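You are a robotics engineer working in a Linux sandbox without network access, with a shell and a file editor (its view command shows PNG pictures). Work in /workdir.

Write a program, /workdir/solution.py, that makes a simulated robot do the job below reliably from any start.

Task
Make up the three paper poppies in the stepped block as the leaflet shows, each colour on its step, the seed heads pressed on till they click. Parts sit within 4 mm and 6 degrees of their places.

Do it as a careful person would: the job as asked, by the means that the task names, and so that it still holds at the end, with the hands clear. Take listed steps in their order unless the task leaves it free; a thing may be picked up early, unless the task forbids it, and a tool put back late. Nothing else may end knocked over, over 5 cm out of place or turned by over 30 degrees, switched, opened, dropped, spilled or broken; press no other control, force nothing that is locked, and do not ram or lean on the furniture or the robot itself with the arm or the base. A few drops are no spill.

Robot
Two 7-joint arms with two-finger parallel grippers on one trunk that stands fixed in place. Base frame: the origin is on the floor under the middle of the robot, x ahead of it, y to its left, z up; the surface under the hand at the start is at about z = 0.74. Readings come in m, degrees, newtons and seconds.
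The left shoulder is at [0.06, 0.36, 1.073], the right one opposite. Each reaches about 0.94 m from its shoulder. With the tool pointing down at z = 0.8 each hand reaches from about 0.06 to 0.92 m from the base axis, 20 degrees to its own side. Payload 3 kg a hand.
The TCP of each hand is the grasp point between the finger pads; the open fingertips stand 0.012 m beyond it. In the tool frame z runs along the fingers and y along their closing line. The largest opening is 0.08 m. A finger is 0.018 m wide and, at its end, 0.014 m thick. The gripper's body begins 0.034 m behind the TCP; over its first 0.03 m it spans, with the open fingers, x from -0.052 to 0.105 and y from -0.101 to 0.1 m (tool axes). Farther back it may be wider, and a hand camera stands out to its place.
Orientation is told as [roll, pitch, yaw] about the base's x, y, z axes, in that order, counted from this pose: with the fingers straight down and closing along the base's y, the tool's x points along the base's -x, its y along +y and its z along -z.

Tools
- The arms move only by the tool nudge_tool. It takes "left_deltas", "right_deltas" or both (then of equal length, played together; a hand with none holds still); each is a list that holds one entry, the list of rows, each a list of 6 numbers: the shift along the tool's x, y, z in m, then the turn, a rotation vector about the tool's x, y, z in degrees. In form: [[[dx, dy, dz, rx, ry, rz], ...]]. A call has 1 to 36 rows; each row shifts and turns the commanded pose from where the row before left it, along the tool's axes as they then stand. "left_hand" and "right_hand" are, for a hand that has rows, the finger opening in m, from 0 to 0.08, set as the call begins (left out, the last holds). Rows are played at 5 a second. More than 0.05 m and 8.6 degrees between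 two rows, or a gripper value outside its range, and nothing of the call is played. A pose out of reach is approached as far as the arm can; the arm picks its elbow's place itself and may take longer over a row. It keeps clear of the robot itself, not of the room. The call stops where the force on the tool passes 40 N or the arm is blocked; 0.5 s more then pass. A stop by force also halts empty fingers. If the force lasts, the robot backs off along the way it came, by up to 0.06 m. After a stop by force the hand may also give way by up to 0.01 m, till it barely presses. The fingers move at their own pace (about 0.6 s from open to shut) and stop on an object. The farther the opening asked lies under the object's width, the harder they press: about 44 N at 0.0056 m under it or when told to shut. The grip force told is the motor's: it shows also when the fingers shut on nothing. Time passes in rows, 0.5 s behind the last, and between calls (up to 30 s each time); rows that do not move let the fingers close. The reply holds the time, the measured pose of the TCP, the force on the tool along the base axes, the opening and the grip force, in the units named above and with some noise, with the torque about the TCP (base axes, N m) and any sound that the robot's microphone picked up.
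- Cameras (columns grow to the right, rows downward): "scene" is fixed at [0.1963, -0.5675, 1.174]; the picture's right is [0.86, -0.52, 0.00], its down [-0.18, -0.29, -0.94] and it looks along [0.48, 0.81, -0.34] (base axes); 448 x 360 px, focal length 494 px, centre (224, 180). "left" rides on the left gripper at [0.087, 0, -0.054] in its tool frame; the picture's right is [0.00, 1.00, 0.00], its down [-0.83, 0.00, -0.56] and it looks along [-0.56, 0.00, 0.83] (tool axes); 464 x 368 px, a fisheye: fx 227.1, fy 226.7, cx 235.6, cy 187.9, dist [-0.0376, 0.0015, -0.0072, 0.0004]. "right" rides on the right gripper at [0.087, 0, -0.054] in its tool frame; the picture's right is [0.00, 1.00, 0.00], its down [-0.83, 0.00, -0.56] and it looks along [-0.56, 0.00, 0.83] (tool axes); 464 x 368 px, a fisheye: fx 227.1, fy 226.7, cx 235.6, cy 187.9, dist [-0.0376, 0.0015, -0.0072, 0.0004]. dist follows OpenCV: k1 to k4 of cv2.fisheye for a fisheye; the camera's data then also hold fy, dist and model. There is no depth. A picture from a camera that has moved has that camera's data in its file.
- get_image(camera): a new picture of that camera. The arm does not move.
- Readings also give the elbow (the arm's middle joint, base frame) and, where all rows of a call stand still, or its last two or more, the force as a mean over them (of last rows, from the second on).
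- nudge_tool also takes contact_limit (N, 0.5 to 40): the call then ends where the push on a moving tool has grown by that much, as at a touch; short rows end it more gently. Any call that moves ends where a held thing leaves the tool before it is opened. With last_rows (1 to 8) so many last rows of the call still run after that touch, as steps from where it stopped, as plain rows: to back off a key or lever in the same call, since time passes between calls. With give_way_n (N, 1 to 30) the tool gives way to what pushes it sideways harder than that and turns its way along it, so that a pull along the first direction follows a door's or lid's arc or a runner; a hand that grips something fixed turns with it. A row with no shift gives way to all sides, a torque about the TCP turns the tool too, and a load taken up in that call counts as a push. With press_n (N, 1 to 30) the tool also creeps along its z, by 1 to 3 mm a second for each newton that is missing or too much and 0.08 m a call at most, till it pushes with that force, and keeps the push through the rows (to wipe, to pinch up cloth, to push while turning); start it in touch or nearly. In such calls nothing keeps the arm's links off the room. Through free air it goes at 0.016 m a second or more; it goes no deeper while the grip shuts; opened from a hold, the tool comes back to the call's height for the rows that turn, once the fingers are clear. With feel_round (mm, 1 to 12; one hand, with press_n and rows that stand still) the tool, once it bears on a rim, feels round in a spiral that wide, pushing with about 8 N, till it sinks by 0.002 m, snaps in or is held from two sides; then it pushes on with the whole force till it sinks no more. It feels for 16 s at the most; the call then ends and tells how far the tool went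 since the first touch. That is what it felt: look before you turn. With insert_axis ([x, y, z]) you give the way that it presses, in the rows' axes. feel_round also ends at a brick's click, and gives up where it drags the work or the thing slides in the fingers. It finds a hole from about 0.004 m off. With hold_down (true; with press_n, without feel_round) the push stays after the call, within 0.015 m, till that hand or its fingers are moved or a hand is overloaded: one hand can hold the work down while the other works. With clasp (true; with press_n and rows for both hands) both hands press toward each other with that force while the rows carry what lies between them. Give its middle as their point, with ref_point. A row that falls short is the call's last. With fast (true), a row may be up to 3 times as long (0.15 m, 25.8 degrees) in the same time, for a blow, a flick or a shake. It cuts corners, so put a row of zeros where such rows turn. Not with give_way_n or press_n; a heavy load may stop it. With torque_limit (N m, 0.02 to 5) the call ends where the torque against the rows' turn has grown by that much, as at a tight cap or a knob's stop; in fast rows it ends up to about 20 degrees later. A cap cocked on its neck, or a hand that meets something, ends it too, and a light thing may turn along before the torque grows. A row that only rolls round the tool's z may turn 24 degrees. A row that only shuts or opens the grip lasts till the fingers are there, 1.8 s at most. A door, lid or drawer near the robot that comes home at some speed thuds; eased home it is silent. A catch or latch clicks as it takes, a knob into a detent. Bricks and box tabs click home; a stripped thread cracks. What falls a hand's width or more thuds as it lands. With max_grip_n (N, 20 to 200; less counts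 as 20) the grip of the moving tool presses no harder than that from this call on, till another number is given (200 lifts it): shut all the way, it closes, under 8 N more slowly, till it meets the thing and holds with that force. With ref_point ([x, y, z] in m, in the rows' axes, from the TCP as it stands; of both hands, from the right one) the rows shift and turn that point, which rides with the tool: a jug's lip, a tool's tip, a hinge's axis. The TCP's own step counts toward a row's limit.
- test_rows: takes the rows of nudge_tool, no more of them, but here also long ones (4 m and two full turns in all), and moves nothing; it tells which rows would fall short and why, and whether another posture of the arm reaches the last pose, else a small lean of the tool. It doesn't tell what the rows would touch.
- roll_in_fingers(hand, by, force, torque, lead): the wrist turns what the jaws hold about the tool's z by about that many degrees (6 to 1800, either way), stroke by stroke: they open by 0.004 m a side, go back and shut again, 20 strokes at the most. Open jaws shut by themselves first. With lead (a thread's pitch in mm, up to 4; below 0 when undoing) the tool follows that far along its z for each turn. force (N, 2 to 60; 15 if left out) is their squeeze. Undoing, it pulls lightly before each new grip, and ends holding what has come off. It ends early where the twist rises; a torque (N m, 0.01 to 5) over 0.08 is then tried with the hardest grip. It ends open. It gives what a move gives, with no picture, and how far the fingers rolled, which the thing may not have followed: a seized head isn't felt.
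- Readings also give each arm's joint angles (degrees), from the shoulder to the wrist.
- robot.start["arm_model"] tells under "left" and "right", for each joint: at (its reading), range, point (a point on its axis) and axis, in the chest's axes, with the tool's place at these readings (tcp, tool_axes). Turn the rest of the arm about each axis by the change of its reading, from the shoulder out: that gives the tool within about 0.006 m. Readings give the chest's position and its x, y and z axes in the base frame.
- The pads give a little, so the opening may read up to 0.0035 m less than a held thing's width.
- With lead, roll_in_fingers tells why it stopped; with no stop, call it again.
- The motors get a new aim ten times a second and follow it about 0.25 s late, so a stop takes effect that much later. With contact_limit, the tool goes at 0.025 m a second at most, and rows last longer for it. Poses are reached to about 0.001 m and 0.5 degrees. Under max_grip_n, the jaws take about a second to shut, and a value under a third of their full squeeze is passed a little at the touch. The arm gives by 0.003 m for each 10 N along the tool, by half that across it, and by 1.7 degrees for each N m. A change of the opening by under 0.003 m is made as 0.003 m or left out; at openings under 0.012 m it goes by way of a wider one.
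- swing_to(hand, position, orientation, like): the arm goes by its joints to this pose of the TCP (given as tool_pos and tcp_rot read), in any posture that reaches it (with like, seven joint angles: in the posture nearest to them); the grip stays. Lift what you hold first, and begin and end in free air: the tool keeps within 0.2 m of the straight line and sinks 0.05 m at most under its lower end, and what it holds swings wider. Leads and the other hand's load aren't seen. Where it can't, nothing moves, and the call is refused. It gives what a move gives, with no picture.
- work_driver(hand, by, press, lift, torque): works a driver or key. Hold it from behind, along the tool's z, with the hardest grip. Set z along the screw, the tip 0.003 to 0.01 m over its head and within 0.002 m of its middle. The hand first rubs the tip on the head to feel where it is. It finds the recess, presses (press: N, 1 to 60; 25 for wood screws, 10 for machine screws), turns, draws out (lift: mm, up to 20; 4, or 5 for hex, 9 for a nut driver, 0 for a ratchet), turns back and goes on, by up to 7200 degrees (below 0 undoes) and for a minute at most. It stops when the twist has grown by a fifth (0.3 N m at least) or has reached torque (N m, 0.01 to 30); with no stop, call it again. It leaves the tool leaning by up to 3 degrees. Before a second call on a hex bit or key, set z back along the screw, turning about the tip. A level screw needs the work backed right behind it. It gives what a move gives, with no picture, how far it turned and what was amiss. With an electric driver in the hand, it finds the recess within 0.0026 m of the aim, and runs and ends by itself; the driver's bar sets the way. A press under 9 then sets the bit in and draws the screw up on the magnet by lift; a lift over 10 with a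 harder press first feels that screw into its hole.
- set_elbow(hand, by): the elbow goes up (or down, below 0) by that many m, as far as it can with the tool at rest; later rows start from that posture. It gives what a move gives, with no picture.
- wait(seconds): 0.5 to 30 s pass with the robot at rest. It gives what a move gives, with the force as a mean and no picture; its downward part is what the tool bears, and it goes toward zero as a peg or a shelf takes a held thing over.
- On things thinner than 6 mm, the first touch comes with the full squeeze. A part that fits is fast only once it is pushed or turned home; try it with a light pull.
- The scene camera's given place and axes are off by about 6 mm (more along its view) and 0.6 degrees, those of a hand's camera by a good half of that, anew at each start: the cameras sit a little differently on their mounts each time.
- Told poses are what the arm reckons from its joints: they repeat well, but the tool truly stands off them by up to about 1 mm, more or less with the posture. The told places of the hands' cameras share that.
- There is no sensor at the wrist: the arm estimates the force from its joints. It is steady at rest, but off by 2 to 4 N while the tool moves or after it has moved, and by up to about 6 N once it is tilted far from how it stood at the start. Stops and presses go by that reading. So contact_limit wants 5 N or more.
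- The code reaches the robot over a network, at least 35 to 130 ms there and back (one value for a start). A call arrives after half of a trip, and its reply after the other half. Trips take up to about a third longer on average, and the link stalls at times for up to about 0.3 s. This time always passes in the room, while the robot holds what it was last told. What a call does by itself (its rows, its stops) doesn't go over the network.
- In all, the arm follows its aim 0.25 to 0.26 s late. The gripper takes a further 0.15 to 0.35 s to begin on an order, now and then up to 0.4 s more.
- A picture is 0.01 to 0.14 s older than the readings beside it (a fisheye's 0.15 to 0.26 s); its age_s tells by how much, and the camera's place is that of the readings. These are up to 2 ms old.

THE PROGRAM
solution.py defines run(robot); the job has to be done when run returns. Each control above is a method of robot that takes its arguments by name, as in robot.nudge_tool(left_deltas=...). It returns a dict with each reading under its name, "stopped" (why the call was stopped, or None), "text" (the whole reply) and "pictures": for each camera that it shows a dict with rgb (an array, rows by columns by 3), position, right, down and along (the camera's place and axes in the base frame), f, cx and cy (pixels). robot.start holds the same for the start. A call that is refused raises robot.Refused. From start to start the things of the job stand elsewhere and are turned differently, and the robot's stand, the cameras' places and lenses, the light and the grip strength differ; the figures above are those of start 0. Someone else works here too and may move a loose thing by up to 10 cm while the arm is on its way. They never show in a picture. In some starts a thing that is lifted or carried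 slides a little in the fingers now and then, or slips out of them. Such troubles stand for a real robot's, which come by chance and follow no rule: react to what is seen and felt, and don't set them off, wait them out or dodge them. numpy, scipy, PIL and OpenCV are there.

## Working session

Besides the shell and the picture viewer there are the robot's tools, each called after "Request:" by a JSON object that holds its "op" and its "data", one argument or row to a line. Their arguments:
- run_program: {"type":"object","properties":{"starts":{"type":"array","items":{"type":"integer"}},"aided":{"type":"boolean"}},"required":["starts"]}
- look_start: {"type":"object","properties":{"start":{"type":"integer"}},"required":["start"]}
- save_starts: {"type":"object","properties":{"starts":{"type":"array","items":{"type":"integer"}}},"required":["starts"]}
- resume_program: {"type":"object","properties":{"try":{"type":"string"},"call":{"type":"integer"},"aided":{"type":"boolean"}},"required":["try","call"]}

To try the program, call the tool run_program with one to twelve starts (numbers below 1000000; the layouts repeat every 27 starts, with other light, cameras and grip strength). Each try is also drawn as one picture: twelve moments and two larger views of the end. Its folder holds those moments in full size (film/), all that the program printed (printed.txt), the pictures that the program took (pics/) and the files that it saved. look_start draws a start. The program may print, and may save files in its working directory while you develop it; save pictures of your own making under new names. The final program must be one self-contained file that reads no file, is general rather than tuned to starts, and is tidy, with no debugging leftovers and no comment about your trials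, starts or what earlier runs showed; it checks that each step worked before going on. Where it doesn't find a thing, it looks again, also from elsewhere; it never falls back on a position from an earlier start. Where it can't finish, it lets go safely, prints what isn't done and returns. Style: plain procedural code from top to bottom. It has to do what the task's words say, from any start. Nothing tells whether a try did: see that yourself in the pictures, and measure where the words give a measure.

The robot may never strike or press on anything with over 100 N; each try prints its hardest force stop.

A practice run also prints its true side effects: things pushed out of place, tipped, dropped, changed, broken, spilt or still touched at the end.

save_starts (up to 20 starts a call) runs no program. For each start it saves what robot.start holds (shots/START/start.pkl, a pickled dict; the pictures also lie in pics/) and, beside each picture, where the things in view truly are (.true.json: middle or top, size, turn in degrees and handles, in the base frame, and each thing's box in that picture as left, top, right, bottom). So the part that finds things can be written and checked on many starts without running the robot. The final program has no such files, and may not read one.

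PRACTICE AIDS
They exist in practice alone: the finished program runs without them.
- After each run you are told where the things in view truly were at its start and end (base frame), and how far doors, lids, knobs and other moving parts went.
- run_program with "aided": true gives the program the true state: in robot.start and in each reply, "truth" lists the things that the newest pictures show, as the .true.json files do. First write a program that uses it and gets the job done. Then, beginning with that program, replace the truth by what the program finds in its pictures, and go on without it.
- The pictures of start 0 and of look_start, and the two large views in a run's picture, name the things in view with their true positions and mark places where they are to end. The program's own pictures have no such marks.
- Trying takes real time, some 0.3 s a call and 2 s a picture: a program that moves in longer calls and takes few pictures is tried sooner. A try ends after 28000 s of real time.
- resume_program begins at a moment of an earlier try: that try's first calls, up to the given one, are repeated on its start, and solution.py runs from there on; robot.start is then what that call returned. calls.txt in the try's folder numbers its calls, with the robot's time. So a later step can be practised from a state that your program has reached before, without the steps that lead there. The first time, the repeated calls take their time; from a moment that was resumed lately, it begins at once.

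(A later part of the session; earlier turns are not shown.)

```bash
cd /workdir && cat dev/p5.py
```

```text
# ---------------------------------------------------------------- the survey

SURVEY = {'left': [(0.42, 0.3, 0), (0.42, 0.55, 0), (0.74, 0.55, 0), (0.79, 0.42, 180), (0.78, 0.14, 180),
                   (0.7, 0.2, 0), (0.42, 0.08, 0)],
          'right': [(0.42, -0.15, 0), (0.6, 0.0, 0), (0.78, -0.12, 180), (0.74, -0.15, 0)]}
FOUND, CONFIRMED = 0.5, 0.35


def in_hand(job):
    """The held part as a thing in the room, in a list that is empty if nothing is held."""
    held = job['held']
    return [{'kind': held['kind'], 'pose': tool(job, held['hand']) @ held['pose']}] if held else []


def look_round(job, shift, sideways):
    """Views from both hands all over the table; a hand that holds a part stays that much higher."""
    views = []
    for hand, places in SURVEY.items():
        park(job, OTHER[hand])
        held = job['held'] if job['held'] and job['held']['hand'] == hand else None
        lift = facts(held['kind'])['grip'] if held else 0
        shots = []
        for x, y, yaw in places:
            axes = tool_axes(-SIDE[hand] * (yaw + (90 - yaw) * sideways))
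            travel(job, hand, frame([x + shift[0] - 0.5 * lift, y + shift[1], 1.05 + lift], axes))
            shots.append((snapshot(job, hand), tool(job, hand), in_hand(job)))
        if hand not in job['mount']:
            pictures = [shot[0] for shot in shots]
            job['wood'][hand] = np.median(pictures[0]['rgb'][20:200, 90:380], (0, 1))
            job['mount'][hand], match = camera_mount(pictures, job['wood'][hand])
            if match < FOUND:
                job['mount'][hand] = CAMERA
        views += [hide_things(view_of(job, hand, picture, pose, opening_of(job, hand)), things)
                  for picture, pose, things in shots]
    return views


def still_needed(job):
    kinds = [kind for step in range(3) for kind in recipe(step)[len(job['built'][step]):]]
    for thing in in_hand(job):
        kinds.remove(thing['kind'])
    return kinds


def without_flowers(job, views):
    built = [thing for step in range(3) for thing in flower(job, step, job['built'][step])]
    return [hide_things(view, built) for view in views]


def find_block(job, views):
    """The block's pose, or None. It is looked for first where it was, since flowers hide much of it."""
    guesses = [pose for pose, _ in detect('block', views) if pose[0, 3] > 0.35]
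    if 'block' in job:
        guesses = [job['block']] + [pose for pose in guesses if apart(pose, job['block']) < 0.15]
    for guess in guesses:
        pose, match = fit_resting('block', guess, without_flowers({**job, 'block': guess}, nearest_views(views, guess)))
        if match > FOUND:
            return pose
    return None


def find_loose(job, views):
    views = without_flowers(job, views)
    needed, parts = still_needed(job), []
    for kind in dict.fromkeys(needed):
        found = []
        for pose, match in detect(kind, views, [part['pose'] for part in job['loose'] if part['kind'] == kind]):
            if match > FOUND and all(apart(pose, other) > 0.015 for other in found):
                found.append(pose)
        parts += [{'kind': kind, 'pose': pose} for pose in found[:needed.count(kind)]]
    return parts


def survey(job):
    """Finds the block, the loose parts and what else is in the way; looks from elsewhere while some are missing."""
    views = []
    for shift, sideways in (((0, 0), 0), ((-0.06, -0.05), 0.5), ((-0.03, 0.05), 1)):
        views += look_round(job, shift, sideways)
        block = find_block(job, views)
        if block is not None:
            job['block'] = block
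            job['loose'] = find_loose(job, views)
            if len(job['loose']) == len(still_needed(job)):
                break
    if block is None:
        raise Trouble('the block is not to be seen')
    job.setdefault('builder', 'left' if job['block'][1, 3] > 0 else 'right')
    stems = sorted((part['pose'][:3, 3] for part in job['loose'] if part['kind'] == 'stem'), key=lambda foot: foot[1])
    if len(stems) == 3:
        rack = frame([*stems[1][:2], TABLE], turn('z', heading(stems[2] - stems[0])))
        job['fixtures'] = [{'kind': 'rack', 'pose': rack}]
    job['unknown'] = unknown_things(views, things_there(job))
    job['bare'] = from_above(views, 'table', 0) > 0
    job['surveyed'] = True


# ---------------------------------------------------------------- taking parts up and setting them down

def close_look(part, views):
    """The pose of a loose part from close views."""
    kind, pose = part['kind'], part['pose']
    guesses = [pose]
    if len(views) == 1:
        guesses += resting_guesses(kind, middle(kind, pose)[:2], heading(pose[:3, 2 if kind == 'head' else 0]))
    found, match = max((fit_resting(kind, guess, views, 12) for guess in guesses), key=lambda tried: tried[1])
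    if match < CONFIRMED or np.linalg.norm(middle(kind, found) - middle(kind, pose)) > 0.015:
        raise Trouble(f'the {kind} is not where it was')
    return found


def nearest_grasp(part, like, for_building):
    return min((pose for pose, _ in grasps(part, for_building)),
               key=lambda pose: np.linalg.norm(pose[:3, :3] - like[:3, :3]))


def holds(job):
    least, most = facts(job['held']['kind'])['holding']
    return least < opening_of(job, job['held']['hand']) < most


def check_hold(job):
    if not holds(job):
        raise Trouble(f"the {job['held']['kind']} is not in the hand")


def take_up(job, part, rated, for_building):
    """Takes a loose part with the first of the rated grasps that the arm reaches; the hand stays empty if none."""
    kind, how = part['kind'], facts(part['kind'])
    for _, hand, planned in rated[:12]:
        park(job, OTHER[hand])
        if in_reach(job, hand, planned):
            break
    else:
        return
    travel(job, hand, shifted(planned, UP * 0.04), opening=how['free'], max_grip_n=how['force'])
    views = [look(job, hand)]
    part['pose'] = close_look(part, views)
    grasp = nearest_grasp(part, planned, for_building)
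    if angle(grasp[:3, 1], planned[:3, 1]) > 20:
        return
    move(job, hand, shifted(grasp, UP * 0.034))
    if feel_to(job, hand, grasp) > 0.003:
        raise Trouble(f'something is in the way at the {kind}')
    views.append(look(job, hand))
    part['pose'] = close_look(part, views)
    settle(job, hand, frame(nearest_grasp(part, grasp, for_building)[:3, 3], grasp[:3, :3]))
    width = set_fingers(job, hand, how['shut'], how['force'])
    if not how['holding'][0] < width < how['holding'][1]:
        set_fingers(job, hand, how['free'])
        raise Trouble(f'the fingers missed the {kind}')
    job['loose'] = [other for other in job['loose'] if other is not part]
    job['held'] = {'kind': kind, 'hand': hand, 'pose': np.linalg.inv(tool(job, hand)) @ part['pose'],
                   'rested': part['pose'], 'taken_at': tool(job, hand), 'for_building': for_building}
    move(job, hand, shifted(tool(job, hand), UP * 0.04), step=0.01)
    check_hold(job)


def let_go(job, spot):
    """Lowers the held part till the tool is at this pose, and leaves it there."""
    hand, how = job['held']['hand'], facts(job['held']['kind'])
    park(job, OTHER[hand])
    travel(job, hand, shifted(spot, UP * 0.03))
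    check_hold(job)
    if feel_to(job, hand, shifted(spot, UP * 0.001)) > 0.012:
        job['surveyed'] = False
        raise Trouble('the spot is not free')
    set_fingers(job, hand, how['free'])
    job['held'] = None
    move(job, hand, shifted(spot, UP * 0.045), step=0.015)


def set_down(job):
    held = job['held']
    spot = free_spot(job, held['hand'], {'kind': held['kind'], 'pose': held['rested']}, held['pose'])
    let_go(job, spot)
    part = {'kind': held['kind'], 'pose': spot @ held['pose']}
    job['loose'].append(part)
    part['pose'] = close_look(part, [look(job, held['hand'])])


def relocate(job, part):
    job['moves'][part['kind']] += 1
    take_up(job, part, rated_grasps(job, part, surroundings(things_there(job, part)), False), False)
    if job['held']:
        set_down(job)


def make_room(job, kind):
    """Moves the parts to free spots that could not be taken up well where they lie."""
    for part in list(job['loose']):
        if job['moves'][part['kind']] < 6 and should_move(job, part, part['kind'] == kind):
            relocate(job, part)


def fetch(job, kind, step):
    """Takes up the handiest part of a kind for building; if none can be taken so, moves one."""
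    choices = [(part, building_grasps(job, part, step)) for part in job['loose'] if part['kind'] == kind]
    if not choices:
        raise Trouble(f'no {kind} is to be seen')
    choices.sort(key=lambda choice: -choice[1][0][0] if choice[1] else np.inf)
    for part, rated in choices:
        pose = part['pose']
        take_up(job, part, rated, True)
        if job['held'] or part['pose'] is not pose:
            return
    if kind != 'stem':
        relocate(job, choices[0][0])


# ---------------------------------------------------------------- building

PLANTED = [(lathe((4.3, 24), (4.3, 112)), 'green'), *SHAPES['stem'][1:]]
SEARCH = [turn('z', 137.5 * k) @ [0.7 * k ** 0.4, 0, 0] for k in (0, *range(14))]


def tipped(a, b):
    """The least rotation that brings direction a to direction b."""
    return Rotation.align_vectors([b], [a])[0].as_matrix()


def squared(kind, pose):
    """A part's pose in the hand once the pads have centred it."""
    point = carry(pose, UP * facts(kind)['grip'])
    return frame(point * [1, 0, 1], tipped(pose[:3, 2], pose[:3, 2] * [1, 0, 1])) @ frame(-point) @ pose


def measure_hold(job, views, slide=1):
    """Fits the held part in the hand's own axes: it may have slid, swung or spun between the pads."""
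    held = job['held']
    kind = held['kind']
    views = [{**view, 'pose': job['mount'][held['hand']]} for view in without_flowers(job, views)]
    last, shape = squared(kind, held['pose']), SHAPES[kind]
    if kind.startswith('small'):
        squeeze = np.eye(3) - 0.1 * np.outer(last[1, :3], last[1, :3])
        shape = [(points @ squeeze, colour) for points, colour in shape]
    grip = frame(carry(last, UP * facts(kind)['grip']))
    spins = (0,) if kind in ('stem', 'head') else (-10, 0, 10)
    twist = np.array([0.3, 1.5, max(spins) / 2])
    pose, match = fit(shape, last, views, np.array([0.3, 0.3, slide]), twist, about=grip, reach=10)
    if match < 0.5:
        guesses = [grip @ frame([0, 0, drop], turn('zy', [spin, swing])) @ np.linalg.inv(grip) @ last
                   for drop in (0, 0.004, 0.008) for swing in (-8, 0, 8) for spin in spins]
        other, better = best_fit(shape, guesses, views, np.array([1, 0.3, 2]), 2 * twist, about=grip)
        if better > match + 0.25:
            pose, match = other, better
    if match < 0.3:
        raise Trouble(f'the {kind} does not sit in the hand as it should')
    held['pose'] = pose


def hand_over(job):
    """The other hand holds the head by its black end; the builder takes it by the top."""
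    taker = job['builder']
    giver = OTHER[taker]
    park(job, taker)
    travel(job, giver, frame((0.45, 0, 1.0), tool_axes(-90 * SIDE[giver], -45)))
    check_hold(job)
    measure_hold(job, [look(job, giver)])
    head = in_hand(job)[0]['pose']
    axes = tool_axes(-90 * SIDE[taker], -45)
    grasp = frame(carry(head, HEAD_TO_PRESS[:3, 3]), tipped(axes[:, 2], -head[:3, 2]) @ axes)
    views = []
    for aside in (-0.02, 0.02):
        move(job, taker, grasp @ frame([0, aside, -0.045]), opening=0.034)
        views.append(look(job, taker))
    head, match = fit(SHAPES['head'][1:], head, views, 2, 0.5, about=grasp, reach=10)
    if match < 0.3:
        raise Trouble('the head is not seen in the other hand')
    grasp = frame(carry(head, HEAD_TO_PRESS[:3, 3]), grasp[:3, :3])
    settle(job, taker, grasp @ frame([0, 0, -0.018]))
    if feel_to(job, taker, grasp) > 0.003 or not 0.013 < set_fingers(job, taker, 0, 200) < 0.02:
        set_fingers(job, taker, 0.034)
        move(job, taker, grasp @ frame([0, 0, -0.08]), step=0.02)
        raise Trouble('the fingers missed the head')
    job['held'].update(hand=taker, pose=np.linalg.inv(tool(job, taker)) @ head)
    set_fingers(job, giver, 0.034)
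    move(job, taker, grasp @ frame([0, 0, -0.08]), step=0.02)
    check_hold(job)
    park(job, giver)


def find_mouth(job, step, views):
    """Where the next part has to enter: the step's hole, or the tip of the stem that stands in it."""
    built = job['built'][step]
    if not built:
        block, match = fit_resting('block', job['block'], views)
        if match > FOUND:
            job['block'] = block
            hole = frame(carry(block, HOLES[step]))
            pose, match = fit([(lathe((4.7, 0)), 'hole')], hole, views, np.array([1, 1, 0.3]), 0, reach=4)
        point = np.zeros(3)
    elif len(built) < 3:
        shape = PLANTED + [(carry(frame(UP * 0.05), SHAPES['collar'][0][0]), 'green')] * (len(built) - 1)
        pose, match = fit(shape, seat_of(job, 'stem', step), views, np.array([1.5, 1.5, 0.4]), np.array([1, 1, 0]))
        point = UP * PARTS['collar']['meets']
    else:
        guesses = [seat_of(job, built[2], step, spin=spin) for spin in (0, 24, 48)]
        pose, match = best_fit(SHAPES[built[2]][:-1], guesses, views, np.array([3, 3, 0.4]), np.array([1, 1, 20]),
                               about=frame(seat_of(job, 'head', step, 'meets')[:3, 3]))
        point = UP * (PARTS['large']['meets'] - PARTS['large']['seat'])
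    if match < 0.4:
        job['surveyed'] = False
        raise Trouble(f'the {COLOURS[step]} flower is not where it was')
    return carry(pose, point)


def press_home(job, hand, top):
    """Presses a head on with the shut fingertips, in small steps till it clicks, and eases off."""
    touch = frame(top + UP * 0.012, tool(job, hand)[:3, :3])
    set_fingers(job, hand, 0)
    move(job, hand, shifted(touch, UP * 0.02))
    settle(job, hand, shifted(touch, UP * 0.003))
    resting = job['reply'][hand + '_contact_force'][2]
    job['heard'].clear()

    def push(by):
        pose = tool(job, hand)
        goal = shifted(pose, [*(top[:2] - pose[:2, 3]) / 2, -by])
        play(job, hand, rows_through(hand, [pose, goal], 0.0015) + STILL * 2)
        job['aim'][hand] = tool(job, hand)
        return job['reply'][hand + '_contact_force'][2] - resting

    for _ in range(20):
        force = push(0.002)
        if job['heard'] or force > 34 or tool(job, hand)[2, 3] < touch[2, 3] - 0.008:
            break
    for _ in range(8):
        if force > 2:
            force = push(-0.004)
    move(job, hand, shifted(touch, UP * 0.035), step=0.01, opening=0.03)
    return any('snap' in sound or 'click' in sound for sound in job['heard'])


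def turn_leaves(job, step):
    """Turns a collar that is on its stem the way the leaflet shows: a touch may have spun it in the fingers."""
    hand = job['held']['hand']
    collar = in_hand(job)[0]['pose']
    miss = (heading(seat_of(job, 'collar', step)[:3, 0]) - heading(collar[:3, 0]) + 90) % 180 - 90
    if abs(miss) > 1.5:
        move(job, hand, frame(collar[:3, 3], turn('z', miss)) @ frame(-collar[:3, 3]) @ job['aim'][hand])


def check_seated(job, kind, step):
    """Makes sure from pictures that a part sits on its stem; a small cup is hidden by the large one."""
    kind, hand = recipe(step)[2] if kind.startswith('small') else kind, job['builder']
    shape = {'stem': PLANTED, 'head': SHAPES['head'][1:]}.get(kind, SHAPES[kind])
    seat, above = seat_of(job, kind, step), job['aim'][hand]
    guesses = [seat_of(job, kind, step, spin=spin) for spin in ((0, 24, 48) if 'large' in kind else (0,))]
    for aside in (0, -0.025, 0.025):
        if aside:
            move(job, hand, above @ frame([0, aside, 0]))
        pose, match = best_fit(shape, guesses, [look(job, hand)], np.array([2, 2, 2]), np.array([2, 2, 15]))
        if match > 0.4 and np.linalg.norm(pose[:3, 3] - seat[:3, 3]) < 0.006 and angle(pose[:3, 2], UP) < 8:
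            return
    raise Trouble(f'the {kind} does not sit on the {COLOURS[step]} flower')


def sight(job, step, entry, slide):
    """Measures the held part and finds its mouth, from two places over it."""
    held = job['held']
    hand = held['hand']
    over = shifted(entry, UP * 0.026) @ np.linalg.inv(squared(held['kind'], held['pose']))
    views = []
    for aside in (-0.025, 0.025):
        go = travel if apart(tool(job, hand), over) > 0.03 or tool(job, hand)[2, 3] > CRUISE - 0.01 else move
        go(job, hand, over @ frame([0, aside, 0]))
        views.append(look(job, hand))
    check_hold(job)
    measure_hold(job, views, slide)
    return find_mouth(job, step, [hide_things(view, [{**held, 'pose': view['tool'] @ held['pose']}]) for view in views])


def bring(job, goal):
    """Brings the held part to a pose. The wrist sticks a little, so what is left is made up by shifts alone."""
    hand = job['held']['hand']
    pose = goal @ np.linalg.inv(job['held']['pose'])
    move(job, hand, shifted(pose, UP * 0.015))
    move(job, hand, pose, step=0.01)
    for _ in range(3):
        miss = goal[:3, 3] - in_hand(job)[0]['pose'][:3, 3]
        if np.linalg.norm(miss * [1, 1, 0.3]) > 0.4 * MM:
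            move(job, hand, shifted(job['aim'][hand], miss))


def slip_on(job, mouth):
    """Tries to lower the held part from over its mouth to where it is let go; returns whether it got there.

    At the tight place it is only pushed 4 mm on, which the arm's give turns into a light touch if it is off.
    """
    hand, how = job['held']['hand'], facts(job['held']['kind'])

    def above(height):
        return in_hand(job)[0]['pose'][2, 3] - (mouth[2] - how['meets'] + height)

    def lowered(height):
        return shifted(job['aim'][hand], -UP * above(height))

    if above(how['tight']) > 0.006 and feel_to(job, hand, lowered(how['tight'] + 0.003)) > 0.004:
        return False
    goal = lowered(how['tight'] - 0.004)
    stopped = play(job, hand, rows_through(hand, [job['aim'][hand], goal], 0.002) + STILL * 2)
    job['aim'][hand] = tool(job, hand) if stopped else goal
    if above(how['tight']) > -0.002:
        return False
    feel_to(job, hand, lowered(how['let_go']))
    return above(how['let_go']) < 0.004


def put_on(job, step):
    held = job['held']
    kind, hand, how = held['kind'], held['hand'], facts(held['kind'])
    rating, spin = best_spin(job, kind, step, held['pose'], surroundings(things_there(job, but_step=step)))
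    if rating == -np.inf:
        held['for_building'] = kind in ('stem', 'head')
        raise Trouble(f'the hand cannot bring the {kind} to its place')
    entry, slide = seat_of(job, kind, step, 'meets', spin), 1
    park(job, OTHER[hand])
    for offset in np.multiply(SEARCH, how['play']):
        mouth = sight(job, step, entry, slide)
        bring(job, frame(mouth + offset + UP * 0.003, entry[:3, :3]))
        if slip_on(job, mouth):
            break
        stuck = in_hand(job)[0]['pose'][2, 3] - mouth[2]
        early = stuck - (how['tight'] - how['meets'])
        slide = 1
        if -0.002 < early < 0.008:
            held['pose'], slide = shifted(held['pose'], -early * UP @ tool(job, hand)[:3, :3]), 0.3
        move(job, hand, shifted(tool(job, hand), UP * (0.02 - stuck)), step=0.01)
    else:
        raise Trouble(f'the {kind} does not go on')
    check_hold(job)
    if len(job['built'][step]) < 3:
        measure_hold(job, [look(job, hand)])
        if np.linalg.norm(in_hand(job)[0]['pose'][:2, 3] - mouth[:2]) > 0.006:
            raise Trouble(f'the {kind} went past its place')
    if kind == 'collar':
        turn_leaves(job, step)
    set_fingers(job, hand, how['loose'])
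    job['held'] = None
    move(job, hand, shifted(tool(job, hand), UP * 0.045), step=0.01)
    check_seated(job, kind, step)
    job['built'][step].append(kind)
    if kind == 'head':
        top = mouth + UP * (0.0305 + how['seat'] + 0.0015 - how['meets'])
        if not any(press_home(job, hand, top) for _ in range(2)):
            job['undone'].append(f'the head of the {COLOURS[step]} flower did not click')


def add_part(job, kind, step, ahead):
    if not job['surveyed']:
        survey(job)
    if job['held'] and not job['held']['for_building']:
        set_down(job)
    for _ in range(3):
        if not job['held'] and ahead:
            make_room(job, kind)
        if not job['held']:
            fetch(job, kind, step)
    if not job['held']:
        raise Trouble(f'no hand can get at the {kind}')
    if job['held']['hand'] != job['builder']:
        hand_over(job)
    put_on(job, step)


def recover(job):
    """Lifts the hands clear after a trouble. With nothing in hand, the table has to be looked over anew."""
    for hand in SIDE:
        head_for(job, hand, [aloft(tool(job, hand))], 0.015)
    if job['held'] and not holds(job):
        job['held'] = None
    if not job['held']:
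        job['surveyed'] = False


def build(job, kind, step):
    """Adds a part, with new attempts after troubles; returns whether it is on."""
    for attempt in range(6):
        try:
            add_part(job, kind, step, attempt < 3)
            return True
        except (Trouble, job['robot'].Refused) as trouble:
            print(f'{kind}: {trouble}')
            recover(job)
            if kind in job['built'][step]:
                job['undone'].append(f'the {kind} of the {COLOURS[step]} flower may not be home')
                return True
    return False


def clear_away(job):
    """Puts back what is still held, and takes the hands out of the way."""
    try:
        if job['held']:
            let_go(job, job['held']['taken_at'])
        for hand in SIDE:
            park(job, hand)
    except (Trouble, job['robot'].Refused) as trouble:
        job['undone'].append(f'the hands are not clear: {trouble}')


def run(robot):
    job = {'robot': robot, 'reply': robot.start, 'heard': [], 'mount': {}, 'wood': {}, 'surveyed': False,
           'loose': [], 'fixtures': [], 'unknown': [], 'held': None, 'moves': Counter(), 'built': [[], [], []],
           'undone': []}
    job['aim'] = {hand: tool(job, hand) for hand in SIDE}
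    for layer, step in ((layer, step) for layer in range(5) for step in (2, 1, 0)):
        kind = recipe(step)[layer]
        if not build(job, kind, step):
            job['undone'].append(f'the {kind} of the {COLOURS[step]} flower is not on, nor what comes after it')
            break
    clear_away(job)
    print('Not done: ' + '; '.join(job['undone']) if job['undone'] else 'The three poppies are made up.')
```

```bash
cd /workdir && cat dev/dbg.py && cat mk.sh && cat tmp/ed.py tmp/lg.sh tmp/res.py tmp/callof.sh tmp/mkexp.sh
```

```text
# ================================================================ DEV ONLY
import pickle, time, sys
np.set_printoptions(precision=1, suppress=True, linewidth=200)
LOG = open('log.txt', 'w'); DBG = {'n': 0, 'truth': None, 'calls': 0}
def log(*a):
    print(*a, file=LOG); LOG.flush()
def wrap(name, before=None, after=None):
    f = globals()[name]
    def g(*a, **k):
        if before: before(*a, **k)
        r = f(*a, **k)
        if after: after(r, *a, **k)
        return r
    globals()[name] = g
def tkind(t):
    n = t['name']
    return n.replace(' petal cup', '') if 'cup' in n else n.split()[-1]
def snapshot(job, hand):
    r = job['robot'].get_image(camera=hand); p = r['pictures'][hand]
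    DBG['n'] += 1; DBG['truth'] = r.get('truth')
    st = {k: v for k, v in job['reply'].items() if k not in ('pictures', 'truth')}
    keep = {k: v for k, v in job.items() if k in ('mount', 'wood', 'held', 'built', 'block', 'loose', 'fixtures', 'builder')}
    pickle.dump({'pic': p, 'truth': r.get('truth'), 'state': st, 'hand': hand, 'job': keep, 'why': [f.name for f in __import__('traceback').extract_stack()][-5:]}, open('p%03d.pkl' % DBG['n'], 'wb'))
    log('  pic', DBG['n'], hand)
    return p
def vs(kind, pose):
    if not DBG['truth']: return ''
    c = carry(pose, UP * {'stem': .0685, 'collar': .011, 'head': .0155, 'large': .0145, 'small': .0135}.get(kind.split()[0], .027))
    ts = [t for t in DBG['truth'] if tkind(t) == kind]
    if not ts: return 'no truth'
    t = min(ts, key=lambda t: np.linalg.norm(c - t['centre']))
    ax = pose[:3, 2] if kind == 'head' else pose[:3, 0]
    return f"est-true {(c - t['centre']) * 1000} tilt {angle(pose[:3, 2], UP):.1f}/{t['tilt']} yaw {heading(ax):.0f}/{t['yaw']}"
def a_play(r, job, hand, rows, opening=None, **o):
    DBG['calls'] += 1
    rp = job['reply']
    ex = [l for l in rp['text'].split('\n') if not l.startswith(('left_', 'right_', 'chest', 'time_s', 'pictures', 'left joints', 'right joints', 'stopped in'))]
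    log(f"    t={rp['time_s']:.0f} {hand[0]} n={len(rows)} {[f.name for f in __import__('traceback').extract_stack() if f.name not in ('g','head_for','a_play')][-1]}", np.array(rp[hand + '_tool_pos']) * 1000, rp[hand + '_tcp_rot'], 'F', rp[hand + '_contact_force'], 'op', rp[hand + '_opening'], (r or '')[:110], ex or '')
wrap('play', after=a_play)
def a_fit(r, *a, **k): DBG['match'] = r[1]
wrap('fit', after=a_fit); wrap('best_fit', after=a_fit); wrap('fit_resting', after=a_fit)
def a_rest(r, *a, **k): DBG['best'] = max(DBG.get('best', 0), r[1])
wrap('fit_resting', after=a_rest)
wrap('close_look', lambda *a: DBG.update(best=0), after=lambda r, part, views: log(f"  close {part['kind']} v{len(views)} m{max(DBG['match'], DBG['best']):.2f} moved {(r[:3, 3] - part['pose'][:3, 3]) * 1000}", vs(part['kind'], r)))
def b_hold(job, views, *a): DBG['h0'] = squared(job['held']['kind'], job['held']['pose'])
def a_hold(r, job, views, *a):
    h = job['held']; d = h['pose'][:3, 3] - DBG['h0'][:3, 3]
    log(f"  hold {h['kind']} m{DBG['match']:.2f} at {h['pose'][:3, 3] * 1000} change {d * 1000} {angle(h['pose'][:3, 2], DBG['h0'][:3, 2]):.1f}deg", vs(h['kind'], tool(job, h['hand']) @ h['pose']))
wrap('measure_hold', b_hold, a_hold)
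wrap('find_mouth', after=lambda r, job, step, views: log(f"  mouth m{DBG['match']:.2f} {r * 1000} off nominal {(r - seat_of(job, job['held']['kind'], step, 'meets')[:3, 3]) * 1000}"))
wrap('check_seated', after=lambda r, job, kind, step: log(f"  seated m{DBG['match']:.2f}", kind, vs(kind, seat_of(job, kind, step))))
def b_slip(job, mouth):
    ey = tool(job, 'left')[:3, 1]; DBG['off'] = np.array([np.cross(ey, -UP), ey, UP]) @ (in_hand(job)[0]['pose'][:3, 3] - mouth) * 1000
wrap('slip_on', b_slip, lambda r, job, mouth: log('  probe', job['held']['kind'].split()[0], r, DBG['off'], 'z %.1f' % ((in_hand(job)[0]['pose'][2, 3] - mouth[2]) * 1000)))
wrap('take_up', lambda job, part, rated, b: log(f"TAKE {part['kind']} at {part['pose'][:3, 3] * 1000} build={b}", [(round(float(r), 1), h[0], round(heading(p[:3, 1]) - 90), round(angle(p[:3, 2], -UP))) for r, h, p in rated[:3]]))
wrap('put_on', lambda job, step: log('PUT', job['held']['kind'], step, 'call', DBG['calls']))
wrap('set_down', lambda job: log('DOWN', job['held']['kind']))
wrap('hand_over', lambda job: log('OVER'))
wrap('feel_to', after=lambda r, job, hand, goal: log(f'  feel short {(tool(job, hand)[:3, 3] - goal[:3, 3]) * 1000}'))
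wrap('survey', lambda job: log('SURVEY'), lambda r, job: log('SURVEYED', len(job['loose']), 'of', len(still_needed(job)), [np.round((job['mount'][h] - CAMERA)[:3, 3] * 1000, 1) for h in SIDE]))
_init = Trouble.__init__
Trouble.__init__ = lambda self, m: (log('TROUBLE', m, 'match', DBG.get('match')), _init(self, m))[1]
wrap('run', after=lambda r, robot: print('cpu', round(time.process_time()), 'pics', DBG['n'], 'calls', DBG['calls']))


wrap('press_home', after=lambda r, job, *a: log('  pressed', r, job['heard']))
#!/bin/sh
cd /workdir
cat dev/p[1-9].py > solution.py
[ "$1" = final ] || cat dev/dbg.py >> solution.py
python3 -m py_compile solution.py && rm -rf __pycache__ && wc -l solution.py
def edit(f,*pairs):
    p=open(f).read()
    for a,b in pairs:
        assert p.count(a)==1,(f,a,p.count(a))
        p=p.replace(a,b)
    open(f,'w').write(p)
def between(f,a,b,new):
    p=open(f).read();i=p.index(a);j=p.index(b,i) if b else len(p)
    open(f,'w').write(p[:i]+new+p[j:])
#!/bin/sh
# lg.sh run start from_pic to_pic [all]
awk -v a=$3 -v b=$4 '/^  pic/{n=$2; next} n>=a && n<=b {print "p" n, $0}' /workdir/runs/$(printf %03d $1)_start$2/log.txt | if [ -z "$5" ]; then grep -v '     t='; else cat; fi | sed 's/  */ /g; s/the force on the tool changed by as much as was asked.*/TOUCH/' | cut -c1-${W:-165}
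"""summary of a run: python3 res.py RUN"""
import sys,glob,re,os,pickle
import numpy as np
run=int(sys.argv[1])
for d in sorted(glob.glob(f'/workdir/runs/{run:03d}_start*'),key=lambda d:int(d.split('start')[1])):
    L=open(d+'/log.txt').read().splitlines() if os.path.exists(d+'/log.txt') else []
    print('==',os.path.basename(d),'|',' / '.join(open(d+'/printed.txt').read().splitlines())[:600], '| moves',sum(l.startswith('DOWN') for l in L), 'retries',sum(1 for l in L if l.startswith('  feel short') and float(re.findall(r'-?[\d.]+',l)[2])>3))
    n=0
    for l in L:
        m=re.match(r'  pic (\d+)',l)
        if m:n=int(m.group(1))
        if 'thud' in l or 'crack' in l or ('left the' in l) or 'slip' in l: print('   p%d'%n,l.strip()[:230])
        if l.startswith('TROUBLE'): print('   p%d'%n,l[:120])
        if l.startswith('  hold'):
            m=re.search(r'm([\d.]+) at \[(.*?)\] change \[(.*?)\] ([\d.]+)deg',l)
            if np.linalg.norm(np.fromstring(m.group(3),sep=' '))>2.3 or float(m.group(4))>2.5 or float(m.group(1))<.42: print('   p%d'%n,l[:150])
#!/bin/sh
grep get_image /workdir/runs/$(printf %03d $1)_start$2/calls.txt | sed -n ${3}p | cut -d' ' -f1
#!/bin/sh
# mkexp.sh eNN run start pic : experiment with the job of that picture built in
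cd /workdir
cat dev/p[1-9].py dev/dbg.py > solution.py
python3 - >> solution.py <<PY
import pickle,glob
d=pickle.load(open(glob.glob('runs/%03d_start%d'%($2,$3))[0]+'/p%03d.pkl'%$4,'rb'))
print(); print('JOB =',repr(pickle.dumps(d['job'])))
PY
cat dev/$1.py >> solution.py
python3 -m py_compile solution.py && rm -rf __pycache__
```

```bash
cd /workdir && grep -h "probe" runs/024_start*/log.txt | sed 's/  */ /g' | sort -k2,2 -s | awk '{printf "%s |", $0; if (NR%3==0) print ""}' | cut -c1-200; echo; cat dev/e16.py; cat tmp/sv.py; cat tmp/jb.py
```

```text
 probe collar True [-0.2 0.3 3.6] z -47.7 | probe collar True [ 0.2 -0.2 3. ] z -46.8 | probe collar True [-0.2 -0. 2.6] z -46.7 |
 probe collar True [0.1 0. 2.9] z -46.2 | probe collar True [-0.1 -0.2 2.8] z -47.1 | probe collar True [-0. 0.2 2.9] z -47.6 |
 probe collar True [0.1 0.3 3.2] z -47.0 | probe collar False [0.1 0.1 3. ] z -24.5 | probe collar False [ 0.1 -0.3 2.9] z -24.4 |
 probe collar False [-0.1 -0.4 3.2] z -24.3 | probe collar True [-1. 0.8 3.6] z -47.2 | probe collar True [0.3 0.2 2.7] z -46.9 |
 probe collar False [0.2 0.2 3.2] z -23.5 | probe collar True [-0.1 0.4 3.2] z -47.2 | probe collar True [-0.2 -0.3 3.2] z -47.2 |
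 probe collar True [-0.1 -0.2 3. ] z -47.5 | probe collar True [ 0. -0.3 2.9] z -47.3 | probe collar False [ 0.4 -0.3 2.8] z -23.9 |
 probe collar False [0.4 0.6 2.8] z -24.3 | probe collar False [ 0.4 -1.2 3.1] z -24.6 | probe collar True [-0.7 0.7 3.2] z -47.1 |
 probe collar True [-0.4 -0.1 2.9] z -46.4 | probe collar True [ 0.5 -0.6 2.6] z -47.3 | probe collar False [-0. -0. 3.2] z -23.1 |
 probe collar False [-0.2 0.1 3.1] z -23.9 | probe collar False [ 0. -0.4 2.8] z -24.0 | probe collar False [-1. 0.7 2.9] z -24.1 |
 probe collar False [1.2 0.3 3. ] z -24.2 | probe collar False [-0.9 -1.1 3. ] z -24.2 | probe collar False [0.1 1.5 3.3] z -24.3 |
 probe collar False [ 0.9 -0.2 2.4] z -21.5 | probe collar False [-1.2 0.1 2.5] z -24.4 | probe collar False [1. 1.7 2.9] z -24.7 |
 probe collar False [ 0.2 -1.4 3.1] z -24.5 | probe collar False [-1.1 1.1 3.2] z -24.4 | probe collar False [1.5 0.4 2.8] z -24.3 |
 probe collar False [-1.7 -1.1 2.9] z -24.5 | probe collar False [1.1 1.8 2.9] z -24.3 | probe collar True [0.2 0.1 2.6] z -46.4 |
 probe collar True [-0. 0.1 3.1] z -47.0 | probe head True [ 0.2 -0.1 2.8] z -5.9 | probe head True [ 0.1 -0. 3.9] z -6.0 |
 probe head True [-0.2 0.1 3.6] z -6.1 | probe head False [-0.2 -0. 3.6] z 0.6 | probe head True [0.3 0.1 2.9] z -5.9 |
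 probe head True [0.2 0.1 2.8] z -5.9 | probe head True [ 0.3 -0.3 2.8] z -5.2 | probe head False [-0.2 -0. 3. ] z 0.3 |
 probe head False [0.2 0.3 2.9] z 0.7 | probe head True [ 0.9 -0.2 3.4] z -5.3 | probe head True [0.2 0.1 2.9] z -6.9 |
 probe head True [ 0.1 -0.3 3.1] z -6.3 | probe head False [-0.2 -0.3 3.1] z 0.7 | probe head True [-0.1 -0.2 3.2] z -5.5 |
 probe large False [0. 0.2 2.9] z -0.4 | probe large True [-0.1 -0. 2.7] z -24.4 | probe large True [-0.2 0.3 3.3] z -23.7 |
 probe large True [ 0.2 -0.1 3.5] z -23.8 | probe large True [-0.1 -0.1 3.1] z -23.7 | probe large True [-0.1 -0.2 2.9] z -23.6 |
 probe large True [-0.1 -0.3 3. ] z -23.7 | probe large True [-0.3 -0.6 3.6] z -23.6 | probe large True [ 0.1 -0.2 2.9] z -23.6 |
 probe large True [-0.1 -0.2 2.6] z -23.7 | probe large True [-0.1 0.1 2.7] z -23.0 | probe large True [0.1 0.2 3. ] z -22.9 |
 probe large True [-0.4 -0.1 3.9] z -23.1 | probe large True [ 0.1 -0.6 3.2] z -23.7 | probe large True [ 0. -0.1 3.3] z -23.0 |
 probe large True [-0.2 -0.1 3.1] z -23.2 | probe large True [-0.4 -0.5 2.8] z -22.8 | probe large True [-0.2 0.3 3.3] z -23.2 |
 probe large True [-0.4 0.3 3.5] z -23.9 | probe small True [-0.9 -0.5 2. ] z -11.6 | probe small False [ 0.1 -0. 3.1] z -0.1 |
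 probe small False [ 0.1 -0.1 2.5] z -0.2 | probe small False [ 0.7 -1.2 3. ] z -0.3 | probe small False [-1.4 -0.1 3. ] z -0.3 |
 probe small False [1.6 0.9 3.3] z 0.3 | probe small False [-0.4 -2.5 2.8] z -0.8 | probe small False [-1.3 2.3 3.1] z 1.0 |
 probe small False [ 2.6 -1.1 3.7] z -0.3 | probe small False [-3.2 -0.7 2.9] z 0.2 | probe small False [1.8 2.9 2.9] z 0.6 |
 probe small False [ 0.7 -3.3 3. ] z -7.5 | probe small False [-3.1 2.3 2.8] z 0.4 | probe small False [3.7 0.4 2.8] z -0.4 |
 probe small False [-2.2 -2.7 3. ] z -1.4 | probe small False [-0.6 3.8 2.9] z 1.3 | probe small False [-0. -0.2 2.8] z 0.0 |
 probe small False [-0.3 0. 2.6] z 0.6 | probe small False [ 0.4 -1.1 3.4] z 0.2 | probe small True [ 0.1 -0.1 3.2] z -12.6 |
 probe small True [-0.2 -0.3 3. ] z -12.0 | probe small True [-0.1 -0. 2.9] z -11.7 | probe small True [-0.2 -0.1 3.1] z -12.0 |
 probe small True [-0. 0.1 2.7] z -11.6 | probe small True [-0.2 -0. 3.1] z -11.2 | probe small True [ 0. -0.4 3.4] z -11.9 |
 probe small True [0.3 0.1 2.8] z -12.3 | probe small True [-0.5 -0.3 3.5] z -11.8 | probe small True [-1. 0.1 2.1] z -12.4 |
 probe small True [-0. 0.2 3.1] z -12.3 | probe small True [-0.2 0.2 3.1] z -11.7 | probe small True [-0.8 -0.3 2.8] z -11.4 |
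 probe small True [-0.2 0. 3.2] z -11.2 | probe small True [-0.4 0.1 3.7] z -11.9 | probe stem True [ 0. -0.4 3.3] z -23.1 |
 probe stem True [ 0.3 -0.2 2.9] z -23.0 | probe stem True [ 0. -0.3 2.8] z -22.2 | probe stem True [ 0.1 -0.1 2.6] z -22.5 |
 probe stem False [ 0.3 -0.2 3. ] z 1.0 | probe stem True [-0.7 -0. 2.9] z -23.5 | probe stem True [-0. 0.5 3.3] z -22.9 |
 probe stem True [0.2 0.2 2.8] z -22.3 | probe stem True [-0.2 0.4 3.2] z -21.9 | probe stem True [-0. -0.1 3.4] z -22.0 |
 probe stem True [ 0.1 -0.2 3.2] z -20.6 | probe stem True [ 0.1 -0.3 3.5] z -22.4 | probe stem True [-0. 0. 3.4] z -22.2 |
 probe stem True [-0. 0.3 2.9] z -22.3 | probe stem True [0.4 0. 3.4] z -21.4 | probe stem True [-0.1 0. 2.8] z -22.0 |
 probe stem True [-0.7 0.4 3.3] z -23.3 | probe stem True [ 0.2 -0.3 3.2] z -21.7 | probe stem True [ 0. -0.3 3.1] z -21.8 |

def run(robot):
    job = {'robot': robot, 'reply': robot.start, 'heard': [], 'unknown': []}
    job.update(pickle.loads(JOB))
    job['aim'] = {hand: tool(job, hand) for hand in SIDE}
    hand = 'left'; held = job['held']
    entry = seat_of(job, 'collar', 1, 'meets', best_spin(job, 'collar', 1, held['pose'], surroundings(things_there(job, but_step=1)))[1])
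    mouth = sight(job, 1, entry, 1)
    bring(job, frame(mouth + UP * 0.003, entry[:3, :3]))
    R = tool(job, hand)[:3, :3]
    ex, ey = unit(R[:, 0] * [1, 1, 0]), unit(R[:, 1] * [1, 1, 0]); B = np.array([ex, ey, UP])
    sh = mouth - UP * 0.025
    def to(ox, oy, z):
        want = sh + (ox * ex + oy * ey) * MM + UP * z
        for _ in range(4):
            d = want - in_hand(job)[0]['pose'][:3, 3]
            if np.linalg.norm(d * [1, 1, .3]) < 0.0004: break
            move(job, hand, shifted(job['aim'][hand], d), step=0.006)
    def at(): return B @ (in_hand(job)[0]['pose'][:3, 3] - sh) * 1000
    for ox, oy in ((2, 0.3), (-1.2, 0.3), (.4, 1.9), (.4, -1.3), (-1, -1), (1.6, 1.6)):
        to(ox, oy, 0.004)
        a = at(); t0 = job['reply']['time_s']
        play(job, hand, STILL * 3, press_n=5, feel_round=4)
        print(a, at(), [l[:70] for l in job['reply']['text'].split('\n') if l.startswith(('the left tool', 'stopped'))], round(job['reply']['time_s'] - t0), job['reply']['left_contact_force'])
        job['aim'][hand] = tool(job, hand)
        if at()[2] < -5 and not DBG.get('did'):
            DBG['did'] = 1
            to(0.4, .3, -0.004)
            for x in (0, 1, 2, 3, 4, 0, -2, -3, -4, 0):
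                head_for(job, hand, [shifted(job['aim'][hand], ex * (x + .4 - at()[0]) * MM)], 0.002)
                print('   play', at(), B @ job['reply']['left_contact_force'])
        move(job, hand, shifted(job['aim'][hand], UP * (6 - at()[2]) * MM), step=0.006)
        measure_hold(job, [look(job, hand)])
"""first-survey detection check: python3 sv.py run:start ..."""
from jb import *
from multiprocessing import Pool
import sys
def one(r):
    job=pk(r,12)['job'];V=[vw(r,m,job) for m in range(1,12)]
    TR=list({(t['name'],tuple(t['centre'])):t for m in range(1,12) for t in pk(r,m)['truth']}.values())
    out=[]
    for k in ['block','stem','collar','head']+[a+' '+c for a in('large','small') for c in COLOURS]:
        F=detect(k,V);ts=[t for t in TR if kind(t)==k]
        ms=[max([0]+[m for p,m in F if np.linalg.norm(middle(k,p)[:2]-t['centre'][:2])<.006]) for t in ts]
        fs=[(round(float(m),2),p[:2,3].round(2)) for p,m in F if m>.4 and all(np.linalg.norm(middle(k,p)[:2]-t['centre'][:2])>.012 for t in ts)]
        if min(ms)<.62 or fs: out.append(f"{k} {[(round(float(m),2),t['centre'][:2]) for m,t in zip(ms,ts) if m<.62]} false {fs}")
    return r,out
if __name__=='__main__':
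    R=[tuple(map(int,a.split(':'))) for a in sys.argv[1:]]
    for r,o in Pool(2).map(one,R): print(r,o)
from off import *
def fulljob(run,n,first=1):
    job=pk(run,n)['job']
    V=[vw(run,m,job) for m in range(first,first+11)]
    j0=pk(run,first+11)['job']
    job['unknown']=unknown_things(V,things_there(j0)); job['bare']=from_above(V,'table',0)>0
    return job
def mapimg(job,extra=()):
    h=relief(things_there(job)); u=job['unknown'][0]
    im=np.dstack([np.clip(u*900,0,255),np.clip(h*2500,0,255),job['bare']*50]).astype(np.uint8)
    im=np.ascontiguousarray(im[::-1,::-1]); im=cv2.resize(im,None,fx=1.4,fy=1.4,interpolation=cv2.INTER_NEAREST)
    return im
if __name__=='__main__':
    job=fulljob((20,12),60)
    for p in job['loose']:
        if p['kind']=='collar':
            print(p['pose'][:3,3],heading(p['pose'][:3,0]))
            ar=surroundings(things_there(job,p))
            print([(round(r,1),h,round(heading(q[:3,1])-90)) for r,h,q in rated_grasps(job,p,ar,True)])
            print([(round(r,1),h,round(heading(q[:3,1])-90)) for r,h,q in rated_grasps(job,p,ar,False)][:5])
            around = surroundings(things_there(job, p, 0))
            for r,h,q in rated_grasps(job,p,ar,True):
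                held=np.linalg.inv(q)@p['pose']
                for spin in (0,180):
                    P=seat_of(job,'collar',0,'let_go',spin)@np.linalg.inv(held)
                    print('  ',spin,rate(job,'left',P,.028,around),wrist_turn('left',P),forearm('left',P)[1])
    print(job['built'],job['block'][:3,3],heading(job['block'][:3,0]))
    tile([mapimg(job),mapimg(fulljob((20,11),14))],2)
```

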